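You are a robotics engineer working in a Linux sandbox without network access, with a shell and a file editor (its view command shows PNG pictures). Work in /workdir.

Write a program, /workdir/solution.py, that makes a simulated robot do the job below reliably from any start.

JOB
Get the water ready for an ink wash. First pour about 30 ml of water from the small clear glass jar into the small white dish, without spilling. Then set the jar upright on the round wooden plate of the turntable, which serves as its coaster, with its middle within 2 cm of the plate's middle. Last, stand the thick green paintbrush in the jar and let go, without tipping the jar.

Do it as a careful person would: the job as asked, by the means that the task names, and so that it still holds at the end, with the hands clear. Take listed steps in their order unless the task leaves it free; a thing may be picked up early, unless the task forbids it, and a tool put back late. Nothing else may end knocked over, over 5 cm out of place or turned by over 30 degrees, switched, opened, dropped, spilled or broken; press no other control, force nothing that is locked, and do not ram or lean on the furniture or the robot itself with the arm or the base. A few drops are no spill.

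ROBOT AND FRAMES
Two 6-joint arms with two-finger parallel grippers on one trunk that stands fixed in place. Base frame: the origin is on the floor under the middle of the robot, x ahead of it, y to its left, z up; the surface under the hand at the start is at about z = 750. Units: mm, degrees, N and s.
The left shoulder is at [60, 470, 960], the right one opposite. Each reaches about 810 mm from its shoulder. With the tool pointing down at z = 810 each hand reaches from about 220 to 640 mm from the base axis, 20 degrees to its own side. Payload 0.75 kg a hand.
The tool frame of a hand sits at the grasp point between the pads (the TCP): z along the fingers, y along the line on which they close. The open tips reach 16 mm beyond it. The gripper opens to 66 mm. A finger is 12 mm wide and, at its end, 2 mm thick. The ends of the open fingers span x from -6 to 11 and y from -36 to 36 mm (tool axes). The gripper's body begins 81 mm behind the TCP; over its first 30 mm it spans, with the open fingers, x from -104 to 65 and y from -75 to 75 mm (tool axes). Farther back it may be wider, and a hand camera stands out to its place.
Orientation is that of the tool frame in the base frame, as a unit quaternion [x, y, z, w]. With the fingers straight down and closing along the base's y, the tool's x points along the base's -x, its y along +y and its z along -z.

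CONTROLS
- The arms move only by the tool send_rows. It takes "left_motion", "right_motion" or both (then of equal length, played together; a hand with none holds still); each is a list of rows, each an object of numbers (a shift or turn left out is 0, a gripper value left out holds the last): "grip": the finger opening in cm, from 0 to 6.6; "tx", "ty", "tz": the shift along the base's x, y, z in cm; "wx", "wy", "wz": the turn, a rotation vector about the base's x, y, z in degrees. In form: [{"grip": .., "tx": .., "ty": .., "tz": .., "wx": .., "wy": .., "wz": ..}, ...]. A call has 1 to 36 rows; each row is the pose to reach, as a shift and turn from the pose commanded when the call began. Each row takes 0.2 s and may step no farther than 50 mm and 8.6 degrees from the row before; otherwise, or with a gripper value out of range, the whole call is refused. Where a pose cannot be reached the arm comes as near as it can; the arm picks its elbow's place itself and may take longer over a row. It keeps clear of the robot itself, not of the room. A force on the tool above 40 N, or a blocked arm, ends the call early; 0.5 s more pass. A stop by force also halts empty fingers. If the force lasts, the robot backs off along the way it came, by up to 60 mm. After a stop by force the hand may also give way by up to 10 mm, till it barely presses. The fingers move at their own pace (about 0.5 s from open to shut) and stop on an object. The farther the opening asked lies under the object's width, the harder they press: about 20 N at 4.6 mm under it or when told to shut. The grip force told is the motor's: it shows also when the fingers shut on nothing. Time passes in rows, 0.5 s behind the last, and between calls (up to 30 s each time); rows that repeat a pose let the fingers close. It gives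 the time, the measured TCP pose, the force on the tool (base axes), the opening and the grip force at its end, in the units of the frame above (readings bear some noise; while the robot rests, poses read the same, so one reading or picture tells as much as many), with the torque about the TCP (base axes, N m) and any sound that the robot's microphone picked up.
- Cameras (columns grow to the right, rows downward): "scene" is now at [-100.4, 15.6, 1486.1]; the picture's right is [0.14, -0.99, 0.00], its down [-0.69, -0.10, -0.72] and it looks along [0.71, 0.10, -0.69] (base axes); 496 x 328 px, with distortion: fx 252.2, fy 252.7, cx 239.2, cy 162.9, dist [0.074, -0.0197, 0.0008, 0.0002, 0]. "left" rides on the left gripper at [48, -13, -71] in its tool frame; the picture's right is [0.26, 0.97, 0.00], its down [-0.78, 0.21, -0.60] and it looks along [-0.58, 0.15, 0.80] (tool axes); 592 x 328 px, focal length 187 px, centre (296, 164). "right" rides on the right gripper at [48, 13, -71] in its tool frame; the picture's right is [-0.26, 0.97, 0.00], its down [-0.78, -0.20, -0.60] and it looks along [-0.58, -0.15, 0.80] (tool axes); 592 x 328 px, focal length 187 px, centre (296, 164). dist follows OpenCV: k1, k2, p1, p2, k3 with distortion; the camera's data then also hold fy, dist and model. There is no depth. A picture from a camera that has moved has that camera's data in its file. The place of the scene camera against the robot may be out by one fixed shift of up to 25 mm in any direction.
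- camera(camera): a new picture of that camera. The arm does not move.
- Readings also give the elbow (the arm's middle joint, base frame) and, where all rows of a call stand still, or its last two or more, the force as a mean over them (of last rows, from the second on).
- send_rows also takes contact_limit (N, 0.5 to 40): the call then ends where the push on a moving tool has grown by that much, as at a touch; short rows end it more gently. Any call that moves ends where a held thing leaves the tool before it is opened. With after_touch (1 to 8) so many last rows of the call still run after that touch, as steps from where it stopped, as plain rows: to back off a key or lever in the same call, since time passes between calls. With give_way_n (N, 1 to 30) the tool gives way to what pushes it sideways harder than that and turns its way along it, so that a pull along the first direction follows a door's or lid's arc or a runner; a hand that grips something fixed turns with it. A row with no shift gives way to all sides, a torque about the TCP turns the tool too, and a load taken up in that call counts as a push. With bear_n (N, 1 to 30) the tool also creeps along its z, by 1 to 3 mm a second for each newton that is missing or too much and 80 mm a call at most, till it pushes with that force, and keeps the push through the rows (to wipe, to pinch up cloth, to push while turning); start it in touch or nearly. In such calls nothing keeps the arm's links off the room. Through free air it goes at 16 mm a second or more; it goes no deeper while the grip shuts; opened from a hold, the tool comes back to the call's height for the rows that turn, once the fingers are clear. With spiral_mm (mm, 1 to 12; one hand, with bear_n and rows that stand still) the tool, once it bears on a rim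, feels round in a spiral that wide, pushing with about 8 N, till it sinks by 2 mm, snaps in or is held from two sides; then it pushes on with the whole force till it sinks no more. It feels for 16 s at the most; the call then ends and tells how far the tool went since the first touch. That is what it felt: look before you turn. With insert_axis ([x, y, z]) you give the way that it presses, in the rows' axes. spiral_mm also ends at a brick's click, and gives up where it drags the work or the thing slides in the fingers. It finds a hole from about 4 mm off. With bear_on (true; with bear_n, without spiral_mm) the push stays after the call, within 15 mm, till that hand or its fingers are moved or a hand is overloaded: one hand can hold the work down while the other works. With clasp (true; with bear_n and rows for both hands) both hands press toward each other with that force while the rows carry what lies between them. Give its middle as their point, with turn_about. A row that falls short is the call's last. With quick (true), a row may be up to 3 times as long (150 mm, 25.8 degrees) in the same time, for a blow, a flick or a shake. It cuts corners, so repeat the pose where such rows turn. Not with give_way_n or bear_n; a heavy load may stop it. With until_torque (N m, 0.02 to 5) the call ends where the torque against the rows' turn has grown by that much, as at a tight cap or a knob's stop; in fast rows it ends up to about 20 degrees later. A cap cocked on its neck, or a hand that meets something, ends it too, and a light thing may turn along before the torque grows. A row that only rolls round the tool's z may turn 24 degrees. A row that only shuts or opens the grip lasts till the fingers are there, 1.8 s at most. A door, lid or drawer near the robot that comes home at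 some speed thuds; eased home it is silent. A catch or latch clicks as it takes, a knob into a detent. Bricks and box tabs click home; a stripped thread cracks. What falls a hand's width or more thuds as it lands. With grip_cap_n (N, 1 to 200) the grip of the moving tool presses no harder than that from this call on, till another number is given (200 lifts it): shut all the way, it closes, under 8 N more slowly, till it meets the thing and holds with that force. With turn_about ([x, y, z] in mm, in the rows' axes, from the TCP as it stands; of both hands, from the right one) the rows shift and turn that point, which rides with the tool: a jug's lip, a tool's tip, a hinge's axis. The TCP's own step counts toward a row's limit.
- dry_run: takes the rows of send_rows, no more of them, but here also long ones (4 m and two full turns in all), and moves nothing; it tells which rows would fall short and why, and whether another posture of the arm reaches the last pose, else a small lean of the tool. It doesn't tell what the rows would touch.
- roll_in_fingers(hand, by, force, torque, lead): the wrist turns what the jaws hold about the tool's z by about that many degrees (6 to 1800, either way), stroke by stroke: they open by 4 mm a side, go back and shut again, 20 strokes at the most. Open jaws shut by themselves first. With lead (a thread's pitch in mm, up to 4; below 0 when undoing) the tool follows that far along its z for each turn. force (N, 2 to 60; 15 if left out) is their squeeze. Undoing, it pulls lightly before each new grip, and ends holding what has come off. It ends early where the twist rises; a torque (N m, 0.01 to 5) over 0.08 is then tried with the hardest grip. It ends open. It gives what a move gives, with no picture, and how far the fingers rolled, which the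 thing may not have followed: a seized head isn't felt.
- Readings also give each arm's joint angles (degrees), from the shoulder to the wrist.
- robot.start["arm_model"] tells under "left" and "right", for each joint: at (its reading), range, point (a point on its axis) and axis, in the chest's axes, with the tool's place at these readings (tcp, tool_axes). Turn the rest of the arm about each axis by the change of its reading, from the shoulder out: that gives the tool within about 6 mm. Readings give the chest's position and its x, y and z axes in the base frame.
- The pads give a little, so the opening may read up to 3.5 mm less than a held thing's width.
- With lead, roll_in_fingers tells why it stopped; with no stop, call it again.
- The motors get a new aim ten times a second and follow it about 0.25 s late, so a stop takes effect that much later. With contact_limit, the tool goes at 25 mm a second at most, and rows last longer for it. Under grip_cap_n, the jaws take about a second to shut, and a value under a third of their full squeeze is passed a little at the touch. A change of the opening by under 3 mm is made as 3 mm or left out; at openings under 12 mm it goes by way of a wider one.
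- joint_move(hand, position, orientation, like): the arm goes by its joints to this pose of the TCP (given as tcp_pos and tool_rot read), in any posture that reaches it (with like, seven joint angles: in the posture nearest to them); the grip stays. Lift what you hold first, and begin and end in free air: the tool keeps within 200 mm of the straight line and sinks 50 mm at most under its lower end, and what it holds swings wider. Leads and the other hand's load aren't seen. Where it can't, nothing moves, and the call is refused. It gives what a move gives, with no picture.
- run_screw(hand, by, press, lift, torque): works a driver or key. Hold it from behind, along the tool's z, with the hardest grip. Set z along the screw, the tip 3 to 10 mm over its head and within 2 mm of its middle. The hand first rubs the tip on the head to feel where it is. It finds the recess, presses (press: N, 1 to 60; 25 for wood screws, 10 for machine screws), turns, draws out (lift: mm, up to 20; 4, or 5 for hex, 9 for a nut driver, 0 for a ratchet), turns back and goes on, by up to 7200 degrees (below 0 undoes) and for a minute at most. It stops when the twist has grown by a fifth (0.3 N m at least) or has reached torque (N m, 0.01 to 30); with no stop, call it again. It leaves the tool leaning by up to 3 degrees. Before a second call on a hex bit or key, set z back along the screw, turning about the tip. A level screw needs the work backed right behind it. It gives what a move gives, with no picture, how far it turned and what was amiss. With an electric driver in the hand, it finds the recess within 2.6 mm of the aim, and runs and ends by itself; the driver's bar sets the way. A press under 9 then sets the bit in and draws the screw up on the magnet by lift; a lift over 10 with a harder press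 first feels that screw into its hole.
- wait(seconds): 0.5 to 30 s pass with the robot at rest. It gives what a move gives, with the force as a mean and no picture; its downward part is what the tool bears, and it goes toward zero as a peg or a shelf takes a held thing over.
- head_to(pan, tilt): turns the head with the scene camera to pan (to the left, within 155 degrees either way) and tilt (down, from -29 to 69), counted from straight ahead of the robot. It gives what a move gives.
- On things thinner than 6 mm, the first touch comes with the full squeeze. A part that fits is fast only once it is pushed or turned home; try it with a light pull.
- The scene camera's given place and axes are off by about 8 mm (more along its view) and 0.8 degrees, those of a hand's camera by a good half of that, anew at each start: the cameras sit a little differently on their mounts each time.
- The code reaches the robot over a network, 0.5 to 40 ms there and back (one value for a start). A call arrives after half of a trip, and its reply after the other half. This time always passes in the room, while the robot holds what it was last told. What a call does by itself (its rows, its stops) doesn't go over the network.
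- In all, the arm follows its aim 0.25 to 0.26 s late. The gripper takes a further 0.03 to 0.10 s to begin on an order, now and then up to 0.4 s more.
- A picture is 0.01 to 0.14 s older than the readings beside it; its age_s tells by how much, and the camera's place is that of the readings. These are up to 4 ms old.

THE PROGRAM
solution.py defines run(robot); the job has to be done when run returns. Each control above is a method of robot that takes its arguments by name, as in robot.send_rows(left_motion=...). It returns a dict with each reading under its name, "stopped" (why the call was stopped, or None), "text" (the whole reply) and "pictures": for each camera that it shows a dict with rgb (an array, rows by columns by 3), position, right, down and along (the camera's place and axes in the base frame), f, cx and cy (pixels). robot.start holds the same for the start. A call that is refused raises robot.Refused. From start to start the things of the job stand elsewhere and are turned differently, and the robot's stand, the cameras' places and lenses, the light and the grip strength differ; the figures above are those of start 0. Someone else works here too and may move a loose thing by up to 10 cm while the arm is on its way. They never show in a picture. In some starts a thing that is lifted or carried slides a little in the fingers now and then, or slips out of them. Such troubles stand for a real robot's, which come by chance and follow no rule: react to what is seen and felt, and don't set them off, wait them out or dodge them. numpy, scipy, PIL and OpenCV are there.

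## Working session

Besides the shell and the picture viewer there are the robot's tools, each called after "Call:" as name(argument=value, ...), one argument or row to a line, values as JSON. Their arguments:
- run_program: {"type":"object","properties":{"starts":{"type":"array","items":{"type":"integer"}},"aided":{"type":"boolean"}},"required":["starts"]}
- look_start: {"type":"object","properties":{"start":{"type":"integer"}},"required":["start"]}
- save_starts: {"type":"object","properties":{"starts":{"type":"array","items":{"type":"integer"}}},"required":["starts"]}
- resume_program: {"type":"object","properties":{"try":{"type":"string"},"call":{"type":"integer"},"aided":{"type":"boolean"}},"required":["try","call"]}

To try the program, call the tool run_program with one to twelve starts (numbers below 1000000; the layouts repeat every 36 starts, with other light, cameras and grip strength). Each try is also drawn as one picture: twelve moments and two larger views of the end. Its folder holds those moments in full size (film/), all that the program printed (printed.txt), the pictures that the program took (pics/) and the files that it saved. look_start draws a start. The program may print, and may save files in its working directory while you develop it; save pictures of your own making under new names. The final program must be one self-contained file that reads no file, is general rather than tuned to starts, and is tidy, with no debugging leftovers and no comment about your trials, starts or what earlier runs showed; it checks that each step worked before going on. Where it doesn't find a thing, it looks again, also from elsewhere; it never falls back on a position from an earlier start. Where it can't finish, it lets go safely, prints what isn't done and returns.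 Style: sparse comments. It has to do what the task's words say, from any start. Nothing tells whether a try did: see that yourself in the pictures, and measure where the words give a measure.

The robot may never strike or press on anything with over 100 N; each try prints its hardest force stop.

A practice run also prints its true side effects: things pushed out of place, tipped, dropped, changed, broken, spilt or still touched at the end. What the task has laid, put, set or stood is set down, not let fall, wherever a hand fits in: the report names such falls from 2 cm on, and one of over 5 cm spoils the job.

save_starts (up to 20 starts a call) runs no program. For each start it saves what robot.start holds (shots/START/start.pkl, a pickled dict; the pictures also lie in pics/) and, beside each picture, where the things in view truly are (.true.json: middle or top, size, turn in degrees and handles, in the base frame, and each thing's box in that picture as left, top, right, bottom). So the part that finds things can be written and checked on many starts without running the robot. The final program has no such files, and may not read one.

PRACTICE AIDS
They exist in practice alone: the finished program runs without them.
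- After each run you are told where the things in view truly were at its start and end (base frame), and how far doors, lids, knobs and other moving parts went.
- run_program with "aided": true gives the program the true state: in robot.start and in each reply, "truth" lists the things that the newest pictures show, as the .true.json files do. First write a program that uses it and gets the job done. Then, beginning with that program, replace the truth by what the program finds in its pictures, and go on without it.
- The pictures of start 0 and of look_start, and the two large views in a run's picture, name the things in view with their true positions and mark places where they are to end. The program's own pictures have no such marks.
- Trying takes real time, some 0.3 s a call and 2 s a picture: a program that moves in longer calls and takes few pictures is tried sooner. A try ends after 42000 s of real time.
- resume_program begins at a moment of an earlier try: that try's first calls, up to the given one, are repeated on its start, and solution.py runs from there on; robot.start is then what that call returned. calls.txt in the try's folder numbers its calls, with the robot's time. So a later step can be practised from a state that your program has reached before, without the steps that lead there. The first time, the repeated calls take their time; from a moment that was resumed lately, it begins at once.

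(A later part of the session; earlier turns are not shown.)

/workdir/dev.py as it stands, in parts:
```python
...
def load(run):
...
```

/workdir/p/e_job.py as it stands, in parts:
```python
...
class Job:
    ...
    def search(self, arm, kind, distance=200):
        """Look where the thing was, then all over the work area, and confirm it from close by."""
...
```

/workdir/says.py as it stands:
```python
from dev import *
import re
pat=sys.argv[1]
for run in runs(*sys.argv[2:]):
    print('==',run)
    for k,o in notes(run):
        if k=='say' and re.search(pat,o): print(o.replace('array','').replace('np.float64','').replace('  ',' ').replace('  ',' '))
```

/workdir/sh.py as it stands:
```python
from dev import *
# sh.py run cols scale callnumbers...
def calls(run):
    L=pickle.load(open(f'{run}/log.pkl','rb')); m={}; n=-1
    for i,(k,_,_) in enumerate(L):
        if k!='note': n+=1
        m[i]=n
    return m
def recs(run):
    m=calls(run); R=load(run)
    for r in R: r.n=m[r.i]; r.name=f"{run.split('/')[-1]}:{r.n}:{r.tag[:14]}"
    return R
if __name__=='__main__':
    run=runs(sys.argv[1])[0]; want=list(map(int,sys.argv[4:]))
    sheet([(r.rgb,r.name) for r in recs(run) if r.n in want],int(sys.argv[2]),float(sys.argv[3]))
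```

```bash
cd /workdir && sed -n 338,395p p/e_job.py; cat p/b_view.py p/c_ring.py
```

```text
            self.places[PLATE] = vec(*plate.centre[:2], PLATE_TOP)
        if apart(self.rim(), self.places[PLATE]) > 78:
            self.carry(self.landing(), 6)
        self.set_down(self.landing())

    # Pouring

    def choose_tip_axis(self):
        """The jar tips about the arm's line to the dish, turned till the jar's bottom misses the plate."""
        dish = self.places[DISH]
        for yaw in range(0, 25, 2):
            self.tip_axis = turn(-yaw * UP) @ self.left.outward(dish)
            if apart(dish - 100 * np.cross(UP, self.tip_axis), self.places[PLATE]) > PLATE.radius + 50:
                break
        say('yaw', yaw) #dbg

    def pour_pose(self, tilt, ahead, gap, margin=1):
        """The jar's lip is `ahead` of the dish's middle, and the jar `gap` above what it would touch."""
        p, R, skin = self.jar_pose(self.places[DISH] + ahead * np.cross(UP, self.tip_axis), self.tip_axis, tilt, True)
        return p + UP * (self.rise_needed(skin, margin) + gap), R

    def tilting(self, first, last):
        tilts = np.linspace(first, last, int(abs(last - first) / 2.5) + 2)
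        aheads = np.interp(tilts, (0, 28, 48), (-75, -31, AHEAD))
        return [self.pour_pose(tilt, ahead, LOW - tilt / 15, 6) for tilt, ahead in zip(tilts, aheads)]

    def watch_dish(self, reach, least):
        """Measure jar and dish in one picture. At least so much of the dish has to show near its place."""
        view = self.watch_jar()
        sight = DISH.follow(view, self.places[DISH], UP, cube(2, reach // 2), tilt=0.02)
        say('dish', sight.seen, sight.centre - self.places[DISH]) #dbg
        if sight.seen < least:
            raise Lost
        return view, sight

    def dip(self, depth, amount):
        """Pour this amount from the jar, whose water stands `depth` below its rim."""
        arm, dish = self.left, self.places[DISH]
        brim, peak = brim_tilt(depth), brim_tilt(depth + amount / ML_PER_MM) + OVERSHOOT
        self.choose_tip_axis()
        self.carry(dish - 105 * np.cross(UP, self.tip_axis), 1)
        view, sight = self.watch_dish(24, 0.4)
        line = sight.centre - view.eye
        self.places[DISH] = view.eye + line * (dish[2] - view.eye[2]) / line[2]
        self.check_grip(1)
        try:
            arm.follow(self.tilting(0, 28))
            self.watch_dish(10, 0.2)
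            self.check_grip(1)
            arm.follow(self.tilting(28, brim - 10))
            self.watch_jar()
            self.check_grip(1)
            SPY.truth and say('  tilt', self.tilt(), SPY.truth['water jar']['tilt'], 'jar-dish error', self.rim() - 43 * arm.pose()[1] @ self.hold.axis - self.places[DISH] + 12.5 * UP - (vec(*SPY.truth['water jar']['centre']) - SPY.truth['mixing dish']['centre']), self.tip_axis * 10) #dbg
            self.go(arm, *self.pour_pose(brim - 6, AHEAD, GAP), step=4, spin=1.5)
            self.check_grip(1)
            say('ready', self.tilt(), SPY.truth.get('water jar', {}).get('tilt'), 'brim', brim, 'peak', peak, 'depth', depth, 'amount', amount) #dbg
            self.dips += 1
            tilts = [brim - 2] + [brim + part * (peak - brim) for part in DIP] + [brim - 4]

FOCUS, CENTRE = 187.3, vec(295.5, 163.5)
# A finger's two tip corners, a point on each of its long edges and its bulging root,
# in tool axes, with y counted from its inner face.
FINGER = np.array([[8.3, 0.6, 16.8], [-1.3, 0, 15.2], [17.5, 21.7, -30], [-21, 5.4, -40],
                   [25, 32, -46], [14, 32, -52], [20, 24, -69], [34, 9, -60], [-23, 11, -107]])


def sample(image, pixels):
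    places = pixels.reshape(-1, 2).astype(np.float32)
    padded = np.resize(places, (len(places) // 1024 + 1, 1024, 2))
    values = cv2.remap(image, padded, None, cv2.INTER_LINEAR, borderMode=cv2.BORDER_REPLICATE)
    return values.reshape(-1, *image.shape[2:])[:len(places)].reshape(pixels.shape[:-1] + image.shape[2:])


def peaks(scores, steps):
    """Place and height of the best score in each row."""
    best = np.clip(scores.argmax(-1), 1, len(steps) - 2)
    a, b, c = (np.take_along_axis(scores, best[..., None] + i, -1)[..., 0] for i in (-1, 0, 1))
    return steps[best] + np.clip((a - c) / 2 / np.minimum(a - 2 * b + c, -1e-9), -1, 1) * (steps[1] - steps[0]), b


def fingers(width):
    finger = FINGER + vec(0, width / 2, 0)
    return finger, finger * vec(1, -1, 1)


class View:
    """A hand camera's picture. Its places are those that the arm's readings give them from this pose."""

    def __init__(self, arm):
        self.arm = arm
        self.rgb = arm.picture().astype(np.float32)
        self.grey = np.log(self.rgb.mean(2) + 15)
        self.blue = np.log(self.rgb[..., 2] + 15)
        self.red = np.log(self.rgb[..., 0] + 15)
        self.tint = self.blue - self.red
        self.tcp, self.tool = arm.pose()
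        if arm.width() > 27 and len(arm.mounts) < 7:
            arm.mounts.append(self.find_mount())
        self.place(np.median(arm.mounts, 0))

    def place(self, mount):
        side = self.arm.side
        camera = axes(vec(-0.5765, 0.1535 * side, 0.8025), vec(0.2565 * side, 0.9665, 0))
        self.eye = self.tcp + self.tool @ (vec(48, -13 * side, -71) + mount[:3])
        self.axes = self.tool @ turn(mount[3:]) @ camera
        self.free = np.ones(self.grey.shape, np.float32)
        for finger in fingers(self.arm.width()):
            outline = np.int32(self.pixels(self.tcp + finger @ self.tool.T).round())
            for part in (outline[:4], outline[2:]):
                cv2.fillConvexPoly(self.free, cv2.convexHull(part), 0)
        self.free = cv2.erode(self.free, np.ones((7, 7)), borderValue=0)

    def pixels(self, points):
        local = (points - self.eye) @ self.axes
        return FOCUS * local[..., :2] / np.maximum(local[..., 2:], 1) + CENTRE

    def shows(self, points):
        """Which points are in the picture and not behind a finger."""
        pixels, local = self.pixels(points), (points - self.tcp) @ self.tool
        in_front = (local[..., 0] > 12) & (np.linalg.norm(local, axis=-1) < 70)
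        return in_front & (np.abs(pixels - CENTRE) < CENTRE).all(-1) | (sample(self.free, pixels) > 0.5)

    def beside(self, point, other):
        """How far the other point lies from the line of sight through this one."""
        return norm(np.cross(unit(point - self.eye), other - self.eye))

    def across(self, points, along, outward):
        """Pixels of points on a line, and the line's normals there."""
        pixels = self.pixels(points)
        normals = (self.pixels(points + 0.1 * along) - pixels)[..., ::-1] * vec(1, -1)
        normals *= np.sign(np.sum(normals * (self.pixels(points + 0.1 * outward) - pixels), -1, keepdims=True))
        return pixels, normals / (np.linalg.norm(normals, axis=-1, keepdims=True) + 1e-12)

    def find_mount(self):
        """How the camera sits on the hand, from the outline of the open fingers."""
        edges = [(f[i] + part * (f[j] - f[i]), f[j] - f[i], f[i] + f[j] - 2 * f[:4].mean(0))
                 for f in fingers(self.arm.width())
                 for i, j, parts in ((0, 1, (0.25, 0.75, 5)), (0, 2, (0.063, 0.47, 14)), (1, 3, (0.06, 0.6, 14)))
                 for part in np.linspace(*parts)]
        points, along, outward = np.transpose(edges, (1, 0, 2)) @ self.tool.T
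        points = points + self.tcp
        self.place(np.zeros(6))
        normals = self.across(points, along, outward)[1]
        centre = self.eye

        def drawn(mount):
            moved = (points - centre - self.tool @ mount[:3]) @ self.tool @ turn(mount[3:]) @ self.tool.T
            return self.pixels(centre + moved)

        shifts = np.mgrid[-16:17, -12:13, -15:16:3].reshape(3, -1).T
        pixels = self.pixels(points - (shifts @ self.tool.T)[:, None])
        contrast = sample(self.grey, pixels + 2 * normals) - sample(self.grey, pixels - 2 * normals)
        mount = np.r_[shifts[np.clip(contrast, -0.5, 0.5).mean(1).argmax()], 0, 0, 0].astype(float)
        for reach in (4, 2.5):
            steps = np.arange(-reach, reach + 0.1, 0.5)
            pixels = drawn(mount)[:, None] + steps[:, None] * normals[:, None]
            outside, inside = (sample(self.rgb.mean(2), pixels + way * normals[:, None]) for way in (1, -1))
            offsets, strength = peaks(outside - inside, steps)
            found = drawn(mount) + offsets[:, None] * normals
            mount = least_squares(lambda m: np.r_[np.sum((drawn(m) - found) * normals, 1)[strength > 8], 1.5 * m[3:]],
                                  mount, loss="soft_l1", f_scale=0.4).x
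        return mount


def circles(centres, normals, radius, count):
    """Points round the circles, counterclockwise about their normals."""
    u = np.cross(normals, vec(0.6, 0.8, 0))
    u /= np.linalg.norm(u, axis=-1, keepdims=True)
    angles = np.arange(count)[:, None] * 360 / count
    spokes = cos(angles) * u[..., None, :] + sin(angles) * np.cross(normals, u)[..., None, :]
    return centres[..., None, :] + np.asarray(radius)[..., None, None] * spokes


def outline(view, points):
    """Pixels of closed curves seen from above, their outward normals and which of them show."""
    pixels = view.pixels(points)
    normals = (np.roll(pixels, -1, -2) - np.roll(pixels, 1, -2))[..., ::-1] * vec(-1, 1)
    return pixels, normals / (np.linalg.norm(normals, axis=-1, keepdims=True) + 1e-9), view.shows(points)


def scores(view, cue, points):
    pixels, normals, shown = outline(view, points)
    total = np.sum(np.clip(cue(view, pixels, normals), -0.3, 1) * shown, -1)
    return total / np.maximum(shown.sum(-1), 0.6 * points.shape[-2])


def trace(view, cue, points, reach):
    """Find a curve near these points. Gives its misses for other points, and how many could show."""
    pixels, normals, shown = outline(view, points)
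    steps = np.arange(-reach, reach + 0.1, 0.5)
    offsets, strength = peaks(cue(view, pixels[:, None] + steps[:, None] * normals[:, None], normals[:, None]), steps)
    found, good = pixels + offsets[:, None] * normals, shown & (strength > 0.5)
    return lambda others: np.sum((view.pixels(others) - found) * normals, 1)[good], max(shown.sum(), 0.6 * len(points))


def softened(misses):
    return np.sign(misses) * np.sqrt(np.log1p((misses / 0.7) ** 2))


def dark_line(view, pixels, normals):
    beside = np.minimum(sample(view.grey, pixels + 3 * normals), sample(view.grey, pixels - 3 * normals))
    return (beside - sample(view.grey, pixels)) / 0.12


def white_inside(view, pixels, normals):
    inside, outside, beyond = (sample(view.blue, pixels + step * normals) for step in (-1.5, 1.5, 6))
    white = sample(view.tint, pixels - 3 * normals) > -0.25
    return np.minimum(inside - outside, 2 * (inside - beyond)) * white / 0.35


def light_inside(view, pixels, normals):
    return (sample(view.grey, pixels - 2 * normals) - sample(view.grey, pixels + 2 * normals)) / 0.1


def water_inside(view, pixels, normals):
    """Water is darker in red, or bluer, than what lies round it."""
    total = 0
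    for image in (-view.red, view.tint):
        inner, inside, outside = (sample(image, pixels + step * normals) for step in (-5, -1.25, 1.25))
        total = total + np.maximum(np.minimum(inside - outside, 2 * (inner - outside)), 0)
    return total / 0.11


Sight = namedtuple("Sight", "centre normal seen depth wet")


class Round:
    """A kind of thing that is known by the circle at its top, and by the edge of the water in it."""

    def __init__(self, name, radius, height, cue, water_cue=None, bore=None):
        self.name, self.radius, self.height, self.cue = name, radius, height, cue
        self.water_cue, self.bore = water_cue, bore

    def water(self, centre, normal, depth, count, level):
        """The water's edge: square to the thing's axis, or else `level`."""
        middle = centre - np.multiply.outer(depth, normal)
        points = circles(middle, normal, np.interp(depth, *self.bore), count)
        return points - level * (points - middle[..., None, :])[..., 2:] * normal / normal[2]

    def volume(self, depth):
        depths = np.linspace(depth, self.bore[0][-1], 50)
        return np.pi * np.mean(np.interp(depths, *self.bore) ** 2) * (depths[-1] - depth) / 1000

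    def fit(self, view, centre, normal, expected=UP, tilt=3.0, depth=None, pinched=False):
        """Fit the rim, and with a `depth` the water too. A pinched thing has its wall at the outer pad."""
        cues = [self.cue] if depth is None else [self.cue, self.water_cue]

        def curves(x):
            normal = turn(x[3:6]) @ expected
            rim = circles(x[:3], normal, self.radius, 96)
            return [rim] + [self.water(x[:3], normal, d, 96, pinched) for d in x[6:]]

        def misses(x):
            return [miss(points) for (miss, _), points in zip(traces, curves(x))]

        def priors(x):
            inward = view.tool[:, 1] * view.arm.side
            off_pad = ((curves(x)[0] - view.tcp) @ inward).min() + view.arm.width() / 2 + 0.4 if pinched else 0
            return np.r_[x[3:6] / tilt, (x[:3] - centre) / 30, 1.5 * off_pad]

        x = np.r_[centre, swing(expected, normal), [] if depth is None else depth]
        for reach in (5, 3, 2) if depth is None else (3, 2):
            traces = [trace(view, cue, points, reach) for cue, points in zip(cues, curves(x))]
            x = least_squares(lambda x: np.r_[softened(np.concatenate(misses(x))), priors(x)], x, max_nfev=15).x
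        seen = [np.sum(np.abs(miss) < 1) / count for miss, (_, count) in zip(misses(x), traces)]
        return Sight(x[:3], turn(x[3:6]) @ expected, seen[0], *((x[6], seen[1]) if len(cues) > 1 else (None, 0)))

    def follow(self, view, centre, normal, shifts, pivot=np.zeros(3), turns=np.zeros((1, 3)), **options):
        """The best sight near this one, among these shifts and these turns about the pivot."""
        guesses = []
        for R in turn(turns):
            centres = pivot + R @ (centre - pivot) + shifts
            merit = scores(view, self.cue, circles(centres, R @ normal, self.radius, int(self.radius)))
            guesses.append((merit.max(), centres[merit.argmax()], R @ normal))
        guesses.sort(key=lambda guess: -guess[0])
        return max((self.fit(view, c, n, normal, **options) for _, c, n in guesses[:3]), key=lambda s: s.seen)

    def gauge(self, view, sight, depths=None, turns=np.zeros((1, 3)), pinched=False):
        """The sight with the water's depth below the rim, and the axis, among these turns, that suits the water."""
        depths, guesses = np.arange(self.bore[0][0], self.bore[0][-1], 0.5) if depths is None else depths, []
        for normal in turn(turns) @ sight.normal:
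            merit = scores(view, self.water_cue, self.water(sight.centre, normal, depths, 64, pinched))
            guesses.append((merit.max(), normal, depths[merit.argmax()]))
        guesses.sort(key=lambda guess: -guess[0])
        return max((self.fit(view, sight.centre, n, sight.normal, depth=d, pinched=pinched) for _, n, d in guesses[:3]),
                   key=lambda s: s.seen + s.wet)

    def find(self, view, near=None, within=None, floor=TABLE):
        """The likeliest sights of the thing standing upright on `floor`, anywhere in reach unless `within` is given."""
        top = floor + self.height
        near, within = (vec(*near[:2], top), within) if within else (vec(480, 50, top), 400)
        grid = np.arange(-within, within, 1 + max(view.eye[2] - top, 60) / 130 * (self.radius / 30) ** 0.5)
        places = near + np.stack(np.meshgrid(grid, grid, [0]), -1).reshape(-1, 3)
        u, v = view.pixels(places).T
        reach = min(420 + self.radius, (view.eye[2] - top) / sin(25))
        places = places[(u > 0) & (u < 592) & (v > -10) & (v < 260) & (places[:, 0] < 790)
                        & (np.linalg.norm(places - view.eye, axis=1) < reach)]
        if not len(places):
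            return []
        layers = [view.eye + (places - view.eye) * scale for scale in (0.88, 0.92, 0.96, 1, 1.04, 1.08, 1.13)]
        merit = np.concatenate([scores(view, self.cue, circles(layer, UP, self.radius, 32)) for layer in layers])
        centres, sights = np.concatenate(layers), []
        for _ in range(4):
            best = centres[merit.argmax()]
            merit[np.linalg.norm(view.pixels(centres) - view.pixels(best), axis=1) < 4] = -1
            sights.append(self.fit(view, best, UP))
        return [s for s in sights if s.normal[2] > cos(9) and abs(s.centre[2] - top) < 40]


JAR = Round("jar", 30, 87, dark_line, water_inside, ([14, 72], [33.7, 33.7]))
DISH = Round("dish", 44.5, 27, white_inside, water_inside, ([6, 15, 18.5, 21.3], [38.6, 33.6, 30, 24]))
PLATE = Round("plate", 108, 44, light_inside)
```

```bash
cd /workdir && cat p/d_brush.py p/z_spy.py; python3 t51.py 041_start5 88 102; python3 says.py 'held|leg|down|put|RECOVER' 041_start5
```

```text
# The brush, measured from the tip of its bristles.
FERRULE_END = 53
Brush = namedtuple("Brush", "tip along")


def is_green(view, points):
    red, green, blue = np.moveaxis(view.rgb + 8, 2, 0)
    return sample(np.minimum(green / red - 1.12, green / blue - 1.05) * view.free, view.pixels(points)) > 0


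def green_bars(view, origin, u, v):
    """The slim green patches, laid on a plane through `origin`: their middle, direction and spread along it."""
    plane = origin + u[:, None] + v
    count, labels = cv2.connectedComponents(np.uint8(is_green(view, plane)))
    for label in range(1, count):
        spot = plane[labels == label]
        if len(spot) > 150:
            middle = spot.mean(0)
            along, across = np.linalg.svd(spot - middle, full_matrices=False)[2][:2]
            if np.std(spot @ across) < 7:
                yield middle, along, (spot - middle) @ along


def stands_out(view, line, across):
    """How much a slim thing along these points differs from the ground on both sides."""
    strip = line + vec(-11, 11, -3, -1.5, 0, 1.5, 3)[:, None, None] * across
    beside, on = np.split(sample(view.blue, view.pixels(strip)), [2])
    contrast = np.maximum(on.max(0) - beside.max(0), beside.min(0) - on.min(0))
    return np.mean(np.clip(contrast, 0, 0.4) * view.shows(strip).all(0))


def lying_brush(view, near, within):
    """The brush that lies on the level plane through `near`, or None. Its ferrule goes on where the green ends."""
    steps, beyond = np.arange(-within, within, 1.0)[:, None], np.arange(4, 46.0)[:, None]
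    for middle, along, spread in green_bars(view, near, steps * vec(1, 0, 0), steps * vec(0, 1, 0)):
        ends = [middle + end * along for end in np.percentile(spread, (0.3, 99.7))]
        if 105 < norm(ends[1] - ends[0]) < 165 and view.shows(ends + np.outer((-4, 4), along)).all():
            first, last = (stands_out(view, end + way * beyond * along, np.cross(UP, along))
                           for end, way in zip(ends, (-1, 1)))
            if abs(first - last) > 0.12:
                end, along = (ends[0], along) if first > last else (ends[1], -along)
                return Brush(end - FERRULE_END * along, along)
    return None


def brush_near(view, expected, sideways):
    """The brush near where it is expected, taken to be off only lengthwise and `sideways`, or None."""
    found = []
    steps = np.outer(np.arange(-70, 71), sideways), np.outer(np.arange(-110, 111), expected.along)
    for middle, along, spread in green_bars(view, expected.tip + 105 * expected.along, *steps):
        way = np.sign(along @ expected.along)
        first, last = np.percentile(way * spread, (0.5, 99.5))
        if last - first > 30 and way * along @ expected.along > cos(35):
            found.append(Brush(middle + (first - FERRULE_END) * way * along, way * along))
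    return min(found, key=lambda brush: brush.tip @ expected.along, default=None)


def brush_stands(view, rim):
    """Whether a green handle rises out of the jar's mouth, leaning on its rim."""
    spokes, steps = circles(np.zeros(3), UP, 1, 90), np.arange(10, 80, 4)[:, None, None]
    handles = (rim + 22 * spokes + steps * (cos(lean) * UP + sin(lean) * spokes) for lean in range(10, 40, 3))
    return any(is_green(view, handle).mean(0).max() > 0.7 for handle in handles)

import pickle as _pickle, traceback as _tb
np.set_printoptions(precision=1,suppress=True,linewidth=200)
class Spy:
    def __init__(s,r):
        s._r=r; s.start=dict(r.start); s.Refused=r.Refused; s.log=[('start',{},r.start)]; s.truth={}; s._t(r.start); s.tag=''; s.n=0
        if 'arm_model' not in s.start:
            s.start['arm_model']=MODEL0['arm_model']; s.start['chest position']=MODEL0['chest position']
    def _t(s,o):
        t=o.get('truth')
        if t:
            if isinstance(t,dict): t=t.get('things',t)
            for x in t:
                if x['name']=='ink brush' and x['size'][0]<12: continue
                s.truth[x['name']]=x
    def __getattr__(s,n):
        f=getattr(s._r,n)
        def g(**k):
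            o=f(**k); s.n+=1; s.log.append((n,dict(k,tag=s.where(),bias=s.bias(k.get('camera'))),o)); s._t(o)
            if o.get('stopped'): print('   STOP',s.n,o['stopped'])
            ex=[x for x in o['text'].split('\n') if not x.startswith(('left','right','chest','head','time','stops so','stopped'))]
            if ex and n!='camera': print('   TXT',s.n,ex)
            return o
        return g
    def where(s):
        import sys
        f=sys._getframe(2); o=[]
        while f and f.f_code.co_name!='run':
            if f.f_code.co_name not in('picture','__init__','g','follow','move','<genexpr>','settle'): o.append(f.f_code.co_name)
            f=f.f_back
        return '<'.join(o[:2])
    def bias(s,c):
        a=_ARMS.get(c); return a and (a.offsets.copy(),a.lift.copy())
    def note(s,k,v): s.log.append(('note',{'tag':k},v))
_ARMS={}
_ai=Arm.__init__
def _init(a,*x): _ai(a,*x); _ARMS[a.name]=a; globals()['SPY']=a.robot
Arm.__init__=_init
def say(*a):
    import sys
    t=' '.join(f'{x:.2f}' if isinstance(x,float) else str(x) for x in a)
    SPY.log.append(('note',{'tag':'say'},f'[{sum(n!="note" for n,_,_ in SPY.log)-1}] '+t))
_run=run
def run(robot):
    s=Spy(robot)
    try: _run(s)
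    except Exception: _tb.print_exc(file=__import__('sys').stdout)
    finally: _pickle.dump(s.log,open('log.pkl','wb'))
88 go<take_jar 2 cmd [-2.4  3.2  5.4] [ 0.  -0.   0.2] p [463.3 -42.7 894.2] q [43.  34.4  0.  75.8 15.5 44.8 -9.5] jar [485.0, -69.0, 851.0] 0 -28.0 -95.0
90 go<carry 3 cmd [ 24.  -21.1 -25.9] [-2.3  2.1 -1.7] p [486.5 -60.1 894.4] q [ 40.1  35.7   0.   73.2  15.5  47.1 -10.6] jar [507.0, -87.0, 852.0] 1 -29.0 -95.0
    [91] plate 0.38 [ 13.8 -10.3  -0.6] [-1.2 -2.9 36.2] short 0.00
92 go<touch_down 3 cmd [14.  -8.8 -1.1] [ 0.8  0.8 -2.8] p [497.4 -64.3 898.9] q [38.8 36.1  0.  71.7 16.4 47.8 -9.6] jar [511.0, -82.0, 845.0] 13 -31.0 -95.0
93 go<touch_down 2 cmd [  1.3  -9.6 -13.2] [-1.7 -0.3  0.5] p [498.9 -64.7 898.3] q [38.8 36.1  0.  72.1 16.2 46.9 -9.9] jar [513.0, -83.0, 844.0] 12 -32.0 -96.0
94 go<touch_down 2 cmd [ 5.5 -2.3  1.8] [-0.5 -0.2  0.1] p [504.  -69.8 898.2] q [ 38.3  36.3   0.   71.5  15.4  47.4 -10.3] jar [519.0, -88.0, 844.0] 12 -31.0 -96.0
95 touch_down<set_d 3 cmd [ -3.9  -1.8 -10.7] [-0.1  0.8 -0.3] p [504.3 -69.3 897.6] q [ 38.3  36.2   0.   71.9  15.8  46.8 -10.5] jar [519.0, -88.0, 844.0] 11 -31.0 -96.0
96 touch_down<set_d 3 cmd [-0.1 -0.  -4. ] [0. 0. 0.] p [504.  -68.3 896.9] q [ 38.3  36.2   0.   72.2  16.2  46.3 -10.8] jar [519.0, -88.0, 844.0] 11 -31.0 -96.0
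97 touch_down<set_d 3 cmd [-0.1 -0.  -4. ] [0. 0. 0.] p [504.1 -67.3 896.3] q [ 38.3  36.2   0.   72.5  16.4  45.6 -11. ] jar [519.0, -87.0, 843.0] 10 -32.0 -97.0
98 touch_down<set_d 3 cmd [-0.1 -0.  -4. ] [0. 0. 0.] p [508.5 -73.8 889.5] q [ 37.7  36.7   0.   72.7  16.   45.3 -11.5] jar [526.0, -101.0, 842.0] 6 -31.0 -150.0
    [98] down [ 7.5 -4.1  7.3] 5.25
    [98] put [[526.0, -101.0, 842.0], 6]
99 release<set_down 3 cmd [0. 0. 0.] [0. 0. 0.] p [506.8 -78.5 871.3] q [ 37.5  38.1   0.   73.5  16.2  44.9 -12.1] jar [523.0, -107.0, 839.0] 1 -31.0 -153.0
100 release<set_down 8 cmd [ -9.2 -31.5  85.8] [ 0.7 -1.9 -0.1] p [ 496.9 -110.8  932.1] q [ 35.4  29.    0.   76.8  14.8  51.7 -12. ] jar [524.0, -107.0, 839.0] 0 -31.0 -153.0
101 park<place_jar 1 cmd [ 10.4   0.2 -17.9] [1.6 2.5 1.2] p [ 295.7  379.1 1058.7] q [ 16.2 -28.9   0.  118.8   6.3  77.3   0. ] jar [524.0, -107.0, 839.0] 0 -31.0 -153.0
102 search<place_jar 5 cmd [-39.7 -40.5 171.7] [-11.1  -8.1  -3.1] p [ 464.3 -149.1 1106.9] q [40.  17.   0.  61.3 -4.1 78.8 -0.7] jar [524.0, -107.0, 839.0] 0 -31.0 -153.0
== runs/041_start5
[25] held 0.52 [ -6.1 25.5 -10.7] axis [-26.6 -17.8 -47.5] tilt 3.16 w 5.70 wet 0.54 42.05 true [[627.0, 136.0, 795.0], 3]
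[29] held 0.54 [ -4.4 25.7 -13. ] axis [-30.1 -14.6 -46.5] tilt 3.82 w 5.70 wet 0.52 33.79 true [[627.0, 136.0, 808.0], 3]
[31] leg [594.1 181.9 827.5] 11.00 [-2.7 0.6 1.9]
[32] held 0.52 [ -6.3 25.6 -10.5] axis [-26.8 -17.7 -47.5] tilt 4.77 w 5.50 wet 0.58 41.96 true [[582.0, 160.0, 806.0], 4]
[33] leg [548. 204.6 802.3] 11.00 [ 1.6 -1.4 3.4]
[34] held 0.47 [ -4.1 24.5 -13. ] axis [-29.3 -16.9 -46.3] tilt 2.60 w 5.50 wet 0.59 34.28 true [[536.0, 183.0, 808.0], 0]
[35] leg [502. 227.3 777. ] 11.00 [0.9 0.4 4.2]
[36] held 0.47 [ -5. 25.7 -11.3] axis [-24.5 -17.6 -48.7] tilt 5.73 w 5.50 wet 0.47 42.00 true [[495.0, 209.0, 808.0], 3]
[38] held 0.49 [ -6.1 25.5 -10.8] axis [-26.2 -17.8 -47.7] tilt 27.32 w 5.50 wet 0.68 43.19 true [[503.0, 233.0, 815.0], 27]
[40] held 0.43 [ -6.4 25.5 -10.6] axis [-26.2 -17.8 -47.7] tilt 45.53 w 5.50 wet 0 None true [[505.0, 239.0, 814.0], 45]
[43] held 0.45 [ -5.5 25. -12.4] axis [-26.9 -18.6 -47.1] tilt 34.37 w 5.50 wet 0.55 49.64 true [[502.0, 236.0, 814.0], 35]
[45] held 0.47 [ -5.7 25.8 -12.1] axis [-27.8 -16.6 -47.3] tilt 2.31 w 5.50 wet 0.61 52.11 true [[495.0, 206.0, 805.0], 1]
[46] leg [506. 159.3 835.6] 11.00 [-0.7 1.4 -3.5]
[47] held 0.47 [ -5.5 25.1 -11.7] axis [-27.7 -17.3 -47.1] tilt 0.47 w 5.50 wet 0.72 51.66 true [[492.0, 142.0, 800.0], 1]
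[48] leg [504.4 92.7 821.7] 11.00 [ 0.9 -0.6 -2. ]
[49] held 0.38 [ -5.1 24.8 -12.1] axis [-28. -17.4 -46.8] tilt 0.78 w 5.50 wet 0.60 51.31 true [[490.0, 73.0, 801.0], 1]
[50] leg [487.6 78.6 807.9] 11.00 [ 0.1 0.8 -3.8]
[51] held 0.42 [ -4.8 24.7 -12.1] axis [-28.5 -16.9 -46.7] tilt 1.09 w 5.50 wet 0.59 50.99 true [[472.0, 60.0, 799.0], 1]
[53] leg [501.4 -40.6 794. ] 61.00 [-2.3 1.6 -2.2]
[54] held 0.61 [ -4.9 25.2 -12.5] axis [-23.8 -18.6 -48.7] tilt 5.43 w 5.10 wet 0.59 48.11 true [[482.0, -62.0, 850.0], 6]
[58] down [ 8.7 -19.4 6.2] 5.96
[58] put [[487.0, -69.0, 842.0], 7]
[86] held 0.52 [ -4.5 -25.8 -7.2] axis [-22.5 15.2 -50.5] tilt 0.64 w 4.90 wet 0.53 52.20 true [[484.0, -69.0, 839.0], 0]
[89] held 0.52 [ -4.4 -26. -7.2] axis [-22.4 14.8 -50.6] tilt 0.59 w 4.90 wet 0.64 51.99 true [[485.0, -69.0, 851.0], 0]
[90] leg [495.1 -73.6 794. ] 12.00 [-0.5 -0.2 0.5]
[91] held 0.57 [ -4.5 -26. -7.3] axis [-22.3 15.1 -50.6] tilt 0.52 w 4.90 wet 0.49 52.21 true [[507.0, -87.0, 852.0], 1]
[98] down [ 7.5 -4.1 7.3] 5.25
[98] put [[526.0, -101.0, 842.0], 6]
[126] down [ 3.5 1.1 -6.9] 4.58
```

```bash
cd /workdir && sed -n 312,343p p/e_job.py; cat t51.py; cat t40.py; python3 - <<'E'
import pickle
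L=[x for x in pickle.load(open('runs/041_start5/log.pkl','rb')) if x[0]!='note']
for i in range(86,100): print(i,L[i][0],L[i][2]['right_gripper_width'],L[i][2]['right_contact_force'])
E
```

```text
        arm = self.hold.arm
        self.touch_down(arm, *self.upright_pose(goal, self.ground(goal) + JAR.height), 4.5)
        self.places[JAR] = self.rim()
        say('put', [SPY.truth.get('water jar', {}).get(k) for k in ('centre', 'tilt')]) #dbg
        self.release(arm)

    def put_aside(self):
        """Set the jar down about where it is, but not on the plate's edge."""
        goal = self.rim()
        if apart(goal, self.places[PLATE]) > 85:
            goal = self.roomy(goal)
        self.carry(goal, np.inf)
        self.set_down(goal)

    def landing(self):
        """The spot on the plate that is as near its middle as the hand reaches."""
        arm, plate = self.hold.arm, self.places[PLATE]
        spots = [plate - short * arm.outward(plate) for short in range(0, 69, 2)]
        top = PLATE_TOP + JAR.height + OVER
        return next((spot for spot in spots if arm.reaches(*self.upright_pose(spot, top), 584)), spots[-1])

    def put_on_plate(self):
        self.carry(self.landing(), 6)
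        plate = PLATE.follow(self.watch_jar(), self.places[PLATE], UP, square(2, 12), tilt=0.02)
        say('plate', plate.seen, plate.centre - self.places[PLATE], SPY.truth and self.rim() - plate.centre - vec(*SPY.truth['water jar']['centre']) + SPY.truth['turntable plate']['centre'], 'short', apart(self.landing(), self.places[PLATE])) #dbg
        if plate.seen > 0.3 and abs(plate.centre[2] - PLATE_TOP) < 10:
            self.places[PLATE] = vec(*plate.centre[:2], PLATE_TOP)
        if apart(self.rim(), self.places[PLATE]) > 78:
            self.carry(self.landing(), 6)
        self.set_down(self.landing())

    # Pouring
from dev import *
run=runs(sys.argv[1])[0]; lo,hi=int(sys.argv[2]),int(sys.argv[3])
L=pickle.load(open(run+'/log.pkl','rb')); n=-1
for k,a,o in L:
    if k=='note':
        if lo<=n<=hi and o.split('] ')[1].startswith(('down','plate','put')): print('   ',o[:150])
        continue
    n+=1
    if lo<=n<=hi and k=='send_rows':
        h='left' if 'left_motion' in a else 'right'
        t=o.get('truth') or []; t=t.get('things',t) if isinstance(t,dict) else t
        T={x['name']:x for x in t}; j=T.get('water jar',{})
        r=a[h+'_motion'][-1]
        print(n,a['tag'][:16],len(a[h+'_motion']),'cmd',np.array([r['tx'],r['ty'],r['tz']])*10,np.array([r['wx'],r['wy'],r['wz']]),'p',np.array(o[h+'_tcp_pos']),'q',np.array(o[h+'_joint angles']),'jar',j.get('centre'),j.get('tilt'),j.get('yaw'),T.get('turntable',{}).get('yaw'))
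from sh import *
for run in runs(*sys.argv[1:]):
    L=pickle.load(open(run+'/log.pkl','rb')); n=-1; last=None; out=[]
    for k,a,o in L:
        if k=='note': continue
        n+=1
        t=o.get('truth') or []; t=t.get('things',t) if isinstance(t,dict) else t
        for x in t:
            if x['name']=='turntable':
                v=x.get('turn',x.get('yaw'))
                if last is None: keys=x
                if last is not None and v!=last: out.append(f"{n}:{a['tag'][:9]}:{v+90:.0f}")
                last=v
    print(run[5:],' '.join(out))
print(keys)Traceback (most recent call last):
  File "<stdin>", line 3, in <module>
KeyError: 'right_gripper_width'
```

```bash
cd /workdir && python3 - <<'E'
import pickle
L=[x for x in pickle.load(open('runs/041_start5/log.pkl','rb')) if x[0]!='note']
for i in range(86,100): print(i,L[i][0],L[i][2].get('right_gripper_width'),L[i][2].get('right_contact_force'))
E
python3 t40.py 039 040 041; python3 says.py 'EARLY|GAUGE' 041
```

```text
86 camera None None
87 send_rows 4.9 [-1.2, -0.7, -12.6]
88 send_rows 4.9 [-0.6, -1.2, -12.1]
89 camera None None
90 send_rows 4.9 [-15.8, -13.9, -3.8]
91 camera None None
92 send_rows 4.2 [-12.8, -7.0, 3.8]
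93 send_rows 4.2 [6.9, 11.9, 14.0]
94 send_rows 4.2 [-16.8, -7.2, 6.7]
95 send_rows 4.2 [2.7, 7.4, 14.7]
96 send_rows 4.4 [5.3, 10.3, 18.2]
97 send_rows 4.6 [6.7, 10.9, 19.7]
98 send_rows 5.9 [2.7, 3.0, 18.2]
99 send_rows 27.7 [2.9, 4.1, 7.4]
039_start58 50:touch_dow:1 51:touch_dow:2 52:touch_dow:3 53:release<s:2 54:release<s:1 83:touch_dow:3 84:touch_dow:7 85:release<s:8
039_start77 128:touch_dow:-1
039_start87 59:release<s:-3 81:take_jar<:-4 83:go<take_j:-3 90:touch_dow:-1 91:touch_dow:4 92:release<s:5
039_start103 86:touch_dow:1 199:go<place_:8
039_start109 89:touch_dow:-1 90:touch_dow:-4
039_start110 57:touch_dow:1 80:take_jar<:0 82:go<take_j:1 91:touch_dow:0 92:touch_dow:-2
039_start306 82:touch_dow:2 83:touch_dow:3 84:touch_dow:4 107:take_jar<:3 118:touch_dow:0
039_start307 97:see_brush:-2
039_start313 51:touch_dow:4 52:touch_dow:6 54:release<s:5 75:take_jar<:4 77:go<take_j:6 88:touch_dow:9
039_start315 44:touch_dow:5 45:touch_dow:7 68:take_jar<:6 70:go<take_j:7 78:touch_dow:6 79:touch_dow:3 80:touch_dow:2 81:release<s:1
039_start319 52:touch_dow:2 53:touch_dow:6
039_start323 51:touch_dow:5 52:touch_dow:8 53:touch_dow:9 78:go<take_j:11 88:touch_dow:8
040_start10 57:release<s:-1 79:take_jar<:-2 81:go<take_j:0 82:go<take_j:-1 83:go<take_j:-6 85:go<carry:-10 87:go<touch_:-13 91:touch_dow:-12 92:touch_dow:-9 93:touch_dow:-11
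040_start20 386:release<s:-4 387:release<s:-5 410:go<take_j:-4
040_start28 53:release<s:-1 74:take_jar<:-2 76:go<take_j:0 85:touch_dow:1
040_start29 52:touch_dow:1 53:touch_dow:3 54:release<s:2 55:release<s:-1 76:take_jar<:-2 87:touch_dow:-6
040_start32 
040_start33 53:release<s:-1 76:go<take_j:0 84:touch_dow:-2 85:touch_dow:-3
040_start77 56:release<s:-3 57:release<s:-6 78:take_jar<:-7 87:touch_dow:-6 88:touch_dow:-5 210:approach_:4 212:pinch_bru:5 215:free_hand:4
040_start81 79:go<carry:-4
040_start87 60:release<s:-1 61:release<s:-2 80:take_jar<:-1 96:touch_dow:0 97:touch_dow:-2 98:release<s:-1
040_start109 80:take_jar<:-1 82:go<take_j:1 92:touch_dow:-2 93:touch_dow:-5
040_start303 54:go<carry:1 55:touch_dow:3 56:touch_dow:5 58:release<s:3 85:go<take_j:-1 88:go<carry:0 95:release<s:2 111:take_jar<:1 113:go<take_j:2 121:touch_dow:1 122:touch_dow:-2 123:touch_dow:-3
040_start307 95:search<ga:-2 117:go<take_j:3 139:see_brush:5
041_start5 59:release<s:-3 60:release<s:-4 85:take_jar<:-5 93:go<touch_:-6 97:touch_dow:-7 98:touch_dow:-60 99:release<s:-63
041_start7 58:release<s:1 91:touch_dow:-1 92:touch_dow:-2
041_start11 96:touch_dow:-3 97:touch_dow:-4 115:take_jar<:-5 126:touch_dow:-4 127:touch_dow:-6
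041_start15 60:release<s:-1 84:take_jar<:0 86:go<take_j:3 94:touch_dow:1 95:touch_dow:-1
041_start20 57:release<s:-2 80:go<take_j:-1 88:touch_dow:0 89:touch_dow:4
041_start22 74:take_jar<:-1 76:go<take_j:0 84:touch_dow:2
041_start23 55:touch_dow:2 78:take_jar<:1 80:go<take_j:3
041_start26 
041_start32 60:touch_dow:1 61:release<s:0 62:release<s:-1 84:take_jar<:-2 86:go<take_j:-1 94:touch_dow:-2 95:release<s:-3
041_start77 58:release<s:-2 59:release<s:-4 82:go<take_j:-3 91:touch_dow:1 92:touch_dow:5
041_start303 130:touch_dow:-1 131:release<s:0 132:release<s:1 150:go<take_j:2 159:touch_dow:1 160:release<s:2
041_start307 107:search<pl:-1 143:see_brush:-3
{'name': 'turntable', 'top': [520.0, -50.0, 795.0], 'size': [156.0, 156.0], 'yaw': -90.0}
== runs/041_start5
[45] EARLY 0.81 0.74 11.27 31.58
[64] GAUGE 1.00 11.10 32.26
== runs/041_start7
[42] EARLY 0.90 0.83 11.29 31.50
[62] GAUGE 0.96 11.34 31.31
== runs/041_start11
[47] EARLY 0.86 0.82 11.93 28.96
[68] GAUGE 0.99 11.52 30.58
== runs/041_start15
[42] EARLY 0.79 0.75 12.95 25.05
[65] GAUGE 1.00 12.80 25.63
== runs/041_start20
[39] EARLY 0.80 0.74 11.97 28.82
[61] GAUGE 1.00 12.04 28.54
== runs/041_start22
[38] EARLY 0.76 0.73 11.26 31.61
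[57] GAUGE 0.99 11.32 31.38
== runs/041_start23
[41] EARLY 0.78 0.70 13.43 23.24
[61] GAUGE 0.99 12.76 25.76
== runs/041_start26
[44] EARLY 0.79 0.78 11.32 31.36
[62] GAUGE 0.98 11.32 31.40
== runs/041_start32
[43] EARLY 0.59 0.70 12.50 26.78
[67] GAUGE 1.00 12.18 28.00
== runs/041_start77
[43] EARLY 0.97 0.71 10.87 33.18
[63] GAUGE 1.00 10.81 33.43
== runs/041_start303
[82] EARLY 0.58 0.69 11.93 28.98
[102] GAUGE 1.00 11.16 32.02
== runs/041_start307
[41] EARLY 0.69 0.73 12.08 28.40
[62] GAUGE 0.99 11.74 29.72
```

```bash
cd /workdir && python3 - <<'E'
import glob,pickle,re
for run in sorted(glob.glob('runs/03[0-9]_*')+glob.glob('runs/04*_*')):
    try: L=pickle.load(open(run+'/log.pkl','rb'))
    except Exception: continue
    s=[o for k,a,o in L if k=='note' and isinstance(o,str) and re.search('ready|GAUGE',o)]
    if sum('ready' in x for x in s)>1:
        print(run); print('\n'.join('   '+x for x in s))
E
cat t52.py; python3 t52.py 037 038 039 040 041 | tail -70
```

```text
runs/031_start109
   [38] ready 45.85 45 brim 51.94 peak 62.13 depth 36.15 amount 30
   [58] GAUGE 0.96 14.72 18.54
   [83] ready 51.08 51 brim 56.95 peak 63.33 depth 43.49 amount 11.46
   [102] GAUGE 0.97 11.52 30.58
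runs/037_start323
   [35] ready 48.35 46 brim 54.10 peak 64.11 depth 39.09 amount 30
   [54] GAUGE 0.97 15.35 16.32
   [79] ready 50.58 50 brim 56.65 peak 63.76 depth 43.00 amount 13.68
   [98] GAUGE 0.98 10.84 33.31
runs/038_start315
   [34] ready 46.85 46 brim 52.63 peak 63.00 depth 37.06 amount 30
   [55] GAUGE 1.00 15.25 16.66
   [83] ready 51.49 52 brim 57.42 peak 64.39 depth 44.29 amount 13.34
   [102] GAUGE 1.00 11.21 31.84
from sh import *
import re
out=[]
for run in runs(*sys.argv[1:]):
    N=[o for k,o in notes(run) if k=='say']
    last=max([i for i,o in enumerate(N) if 'GAUGE' in o],default=None)
    if last is None: continue
    first=min(i for i,o in enumerate(N) if '] ready' in o)
    W=lambda seq:[float(o.split()[2]) for o in seq if '] water' in o and float(o.split()[3])>0.5]
    a,b=W(N[:first]),W(N[last:])
    if not b: continue
    g=float(N[last].split()[-1]); out.append((g,(np.median(b)-np.median(a))*3.57,np.median(a)))
    print(run[5:].replace('_start',':'),'%.0f/%.0f'%out[-1][:2],end='  ')
o=np.array(out); print('\n',len(o),o.mean(0),o.std(0),'diff',(o[:,1]-o[:,0]).mean(),(o[:,1]-o[:,0]).std(),np.corrcoef(o[:,0],o[:,1])[0,1])
037:313 31/39  037:319 26/24  037:323 33/31  038:303 30/26  038:313 32/38  038:315 32/46  038:323 32/30  039:77 32/20  039:87 27/29  039:109 26/30  039:110 28/23  039:306 30/29  039:307 29/26  039:313 32/38  039:315 27/29  039:323 34/32  040:10 27/32  040:20 27/29  040:28 31/33  040:29 27/26  040:33 31/28  040:77 35/25  040:87 27/29  040:109 27/36  040:303 30/28  040:307 32/30  041:5 32/28  041:7 31/30  041:11 31/27  041:15 26/28  041:20 29/30  041:22 31/29  041:23 26/26  041:32 28/36  041:77 33/21  041:303 32/29  041:307 30/25  
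 37 [29.8 29.7 38.7] [2.6 5.  1.3] diff -0.17075405405405583 5.397194168399211 0.11013776728817462
```

```bash
cd /workdir && python3 - <<'E'
import glob,pickle,re
v=[]
for run in sorted(glob.glob('runs/03[7-9]_*')+glob.glob('runs/04*_*')):
    try: L=pickle.load(open(run+'/log.pkl','rb'))
    except Exception: continue
    s=[o for k,a,o in L if k=='note' and isinstance(o,str) and re.search(r'\] dish ',o)]
    print(run[5:].replace('_start',':'),' | '.join(x.split('dish ')[1][:4] for x in s), end=' ;  ')
E
```

```text
037:303 0.87 | 0.36 | 0.68 | 0.73 | 0.52 ;  037:313 0.92 | 0.58 | 0.50 ;  037:319 0.89 | 0.57 | 0.33 ;  037:323 0.78 | 0.57 | 0.45 | 0.82 | 0.59 | 0.26 ;  038:303 0.69 | 0.28 | 0.33 ;  038:313 0.95 | 0.49 | 0.47 ;  038:315 0.69 | 0.31 | 0.12 | 0.59 | 0.30 | 0.10 ;  038:319 0.87 | 0.47 | 0.35 ;  038:323 0.87 | 0.49 | 0.40 ;  038:81 0.94 | 0.65 | 0.57 ;  039:103 0.85 | 0.36 ;  039:109 0.83 | 0.28 ;  039:110 0.95 | 0.69 ;  039:306 0.97 | 0.63 ;  039:307 0.75 | 0.36 ;  039:313 0.95 | 0.45 ;  039:315 0.64 | 0.23 ;  039:319 0.87 | 0.36 ;  039:323 0.87 | 0.50 ;  039:58 0.90 | 0.56 ;  039:77 0.97 | 0.75 ;  039:87 0.89 | 0.45 ;  040:10 0.64 | 0.24 ;  040:109 0.76 | 0.35 ;  040:20 0.94 | 0.50 ;  040:28 0.76 | 0.36 ;  040:29 0.97 | 0.59 ;  040:303 0.71 | 0.31 ;  040:307 0.73 | 0.73 | 0.26 ;  040:32  ;  040:33 0.95 | 0.63 ;  040:77 0.97 | 0.62 ;  040:81 0.97 | 0.68 | 0.95 | 0.56 ;  040:87 0.82 | 0.42 ;  041:11 0.92 | 0.68 | 0.83 ;  041:15 0.80 | 0.54 | 0.82 ;  041:20 0.97 | 0.64 | 0.77 ;  041:22 0.82 | 0.52 | 0.74 ;  041:23 0.95 | 0.53 | 0.78 ;  041:26 0.76 | 0.42 | 0.75 ;  041:303 0.56 | 0.19 | 0.71 | 0.24 | 0.68 ;  041:307 0.78 | 0.26 | 0.66 ;  041:32 0.51 | 0.52 | 0.57 ;  041:5 0.89 | 0.50 | 0.82 ;  041:7 0.95 | 0.75 | 0.96 ;  041:77 0.97 | 0.67 | 0.96 ;  
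```

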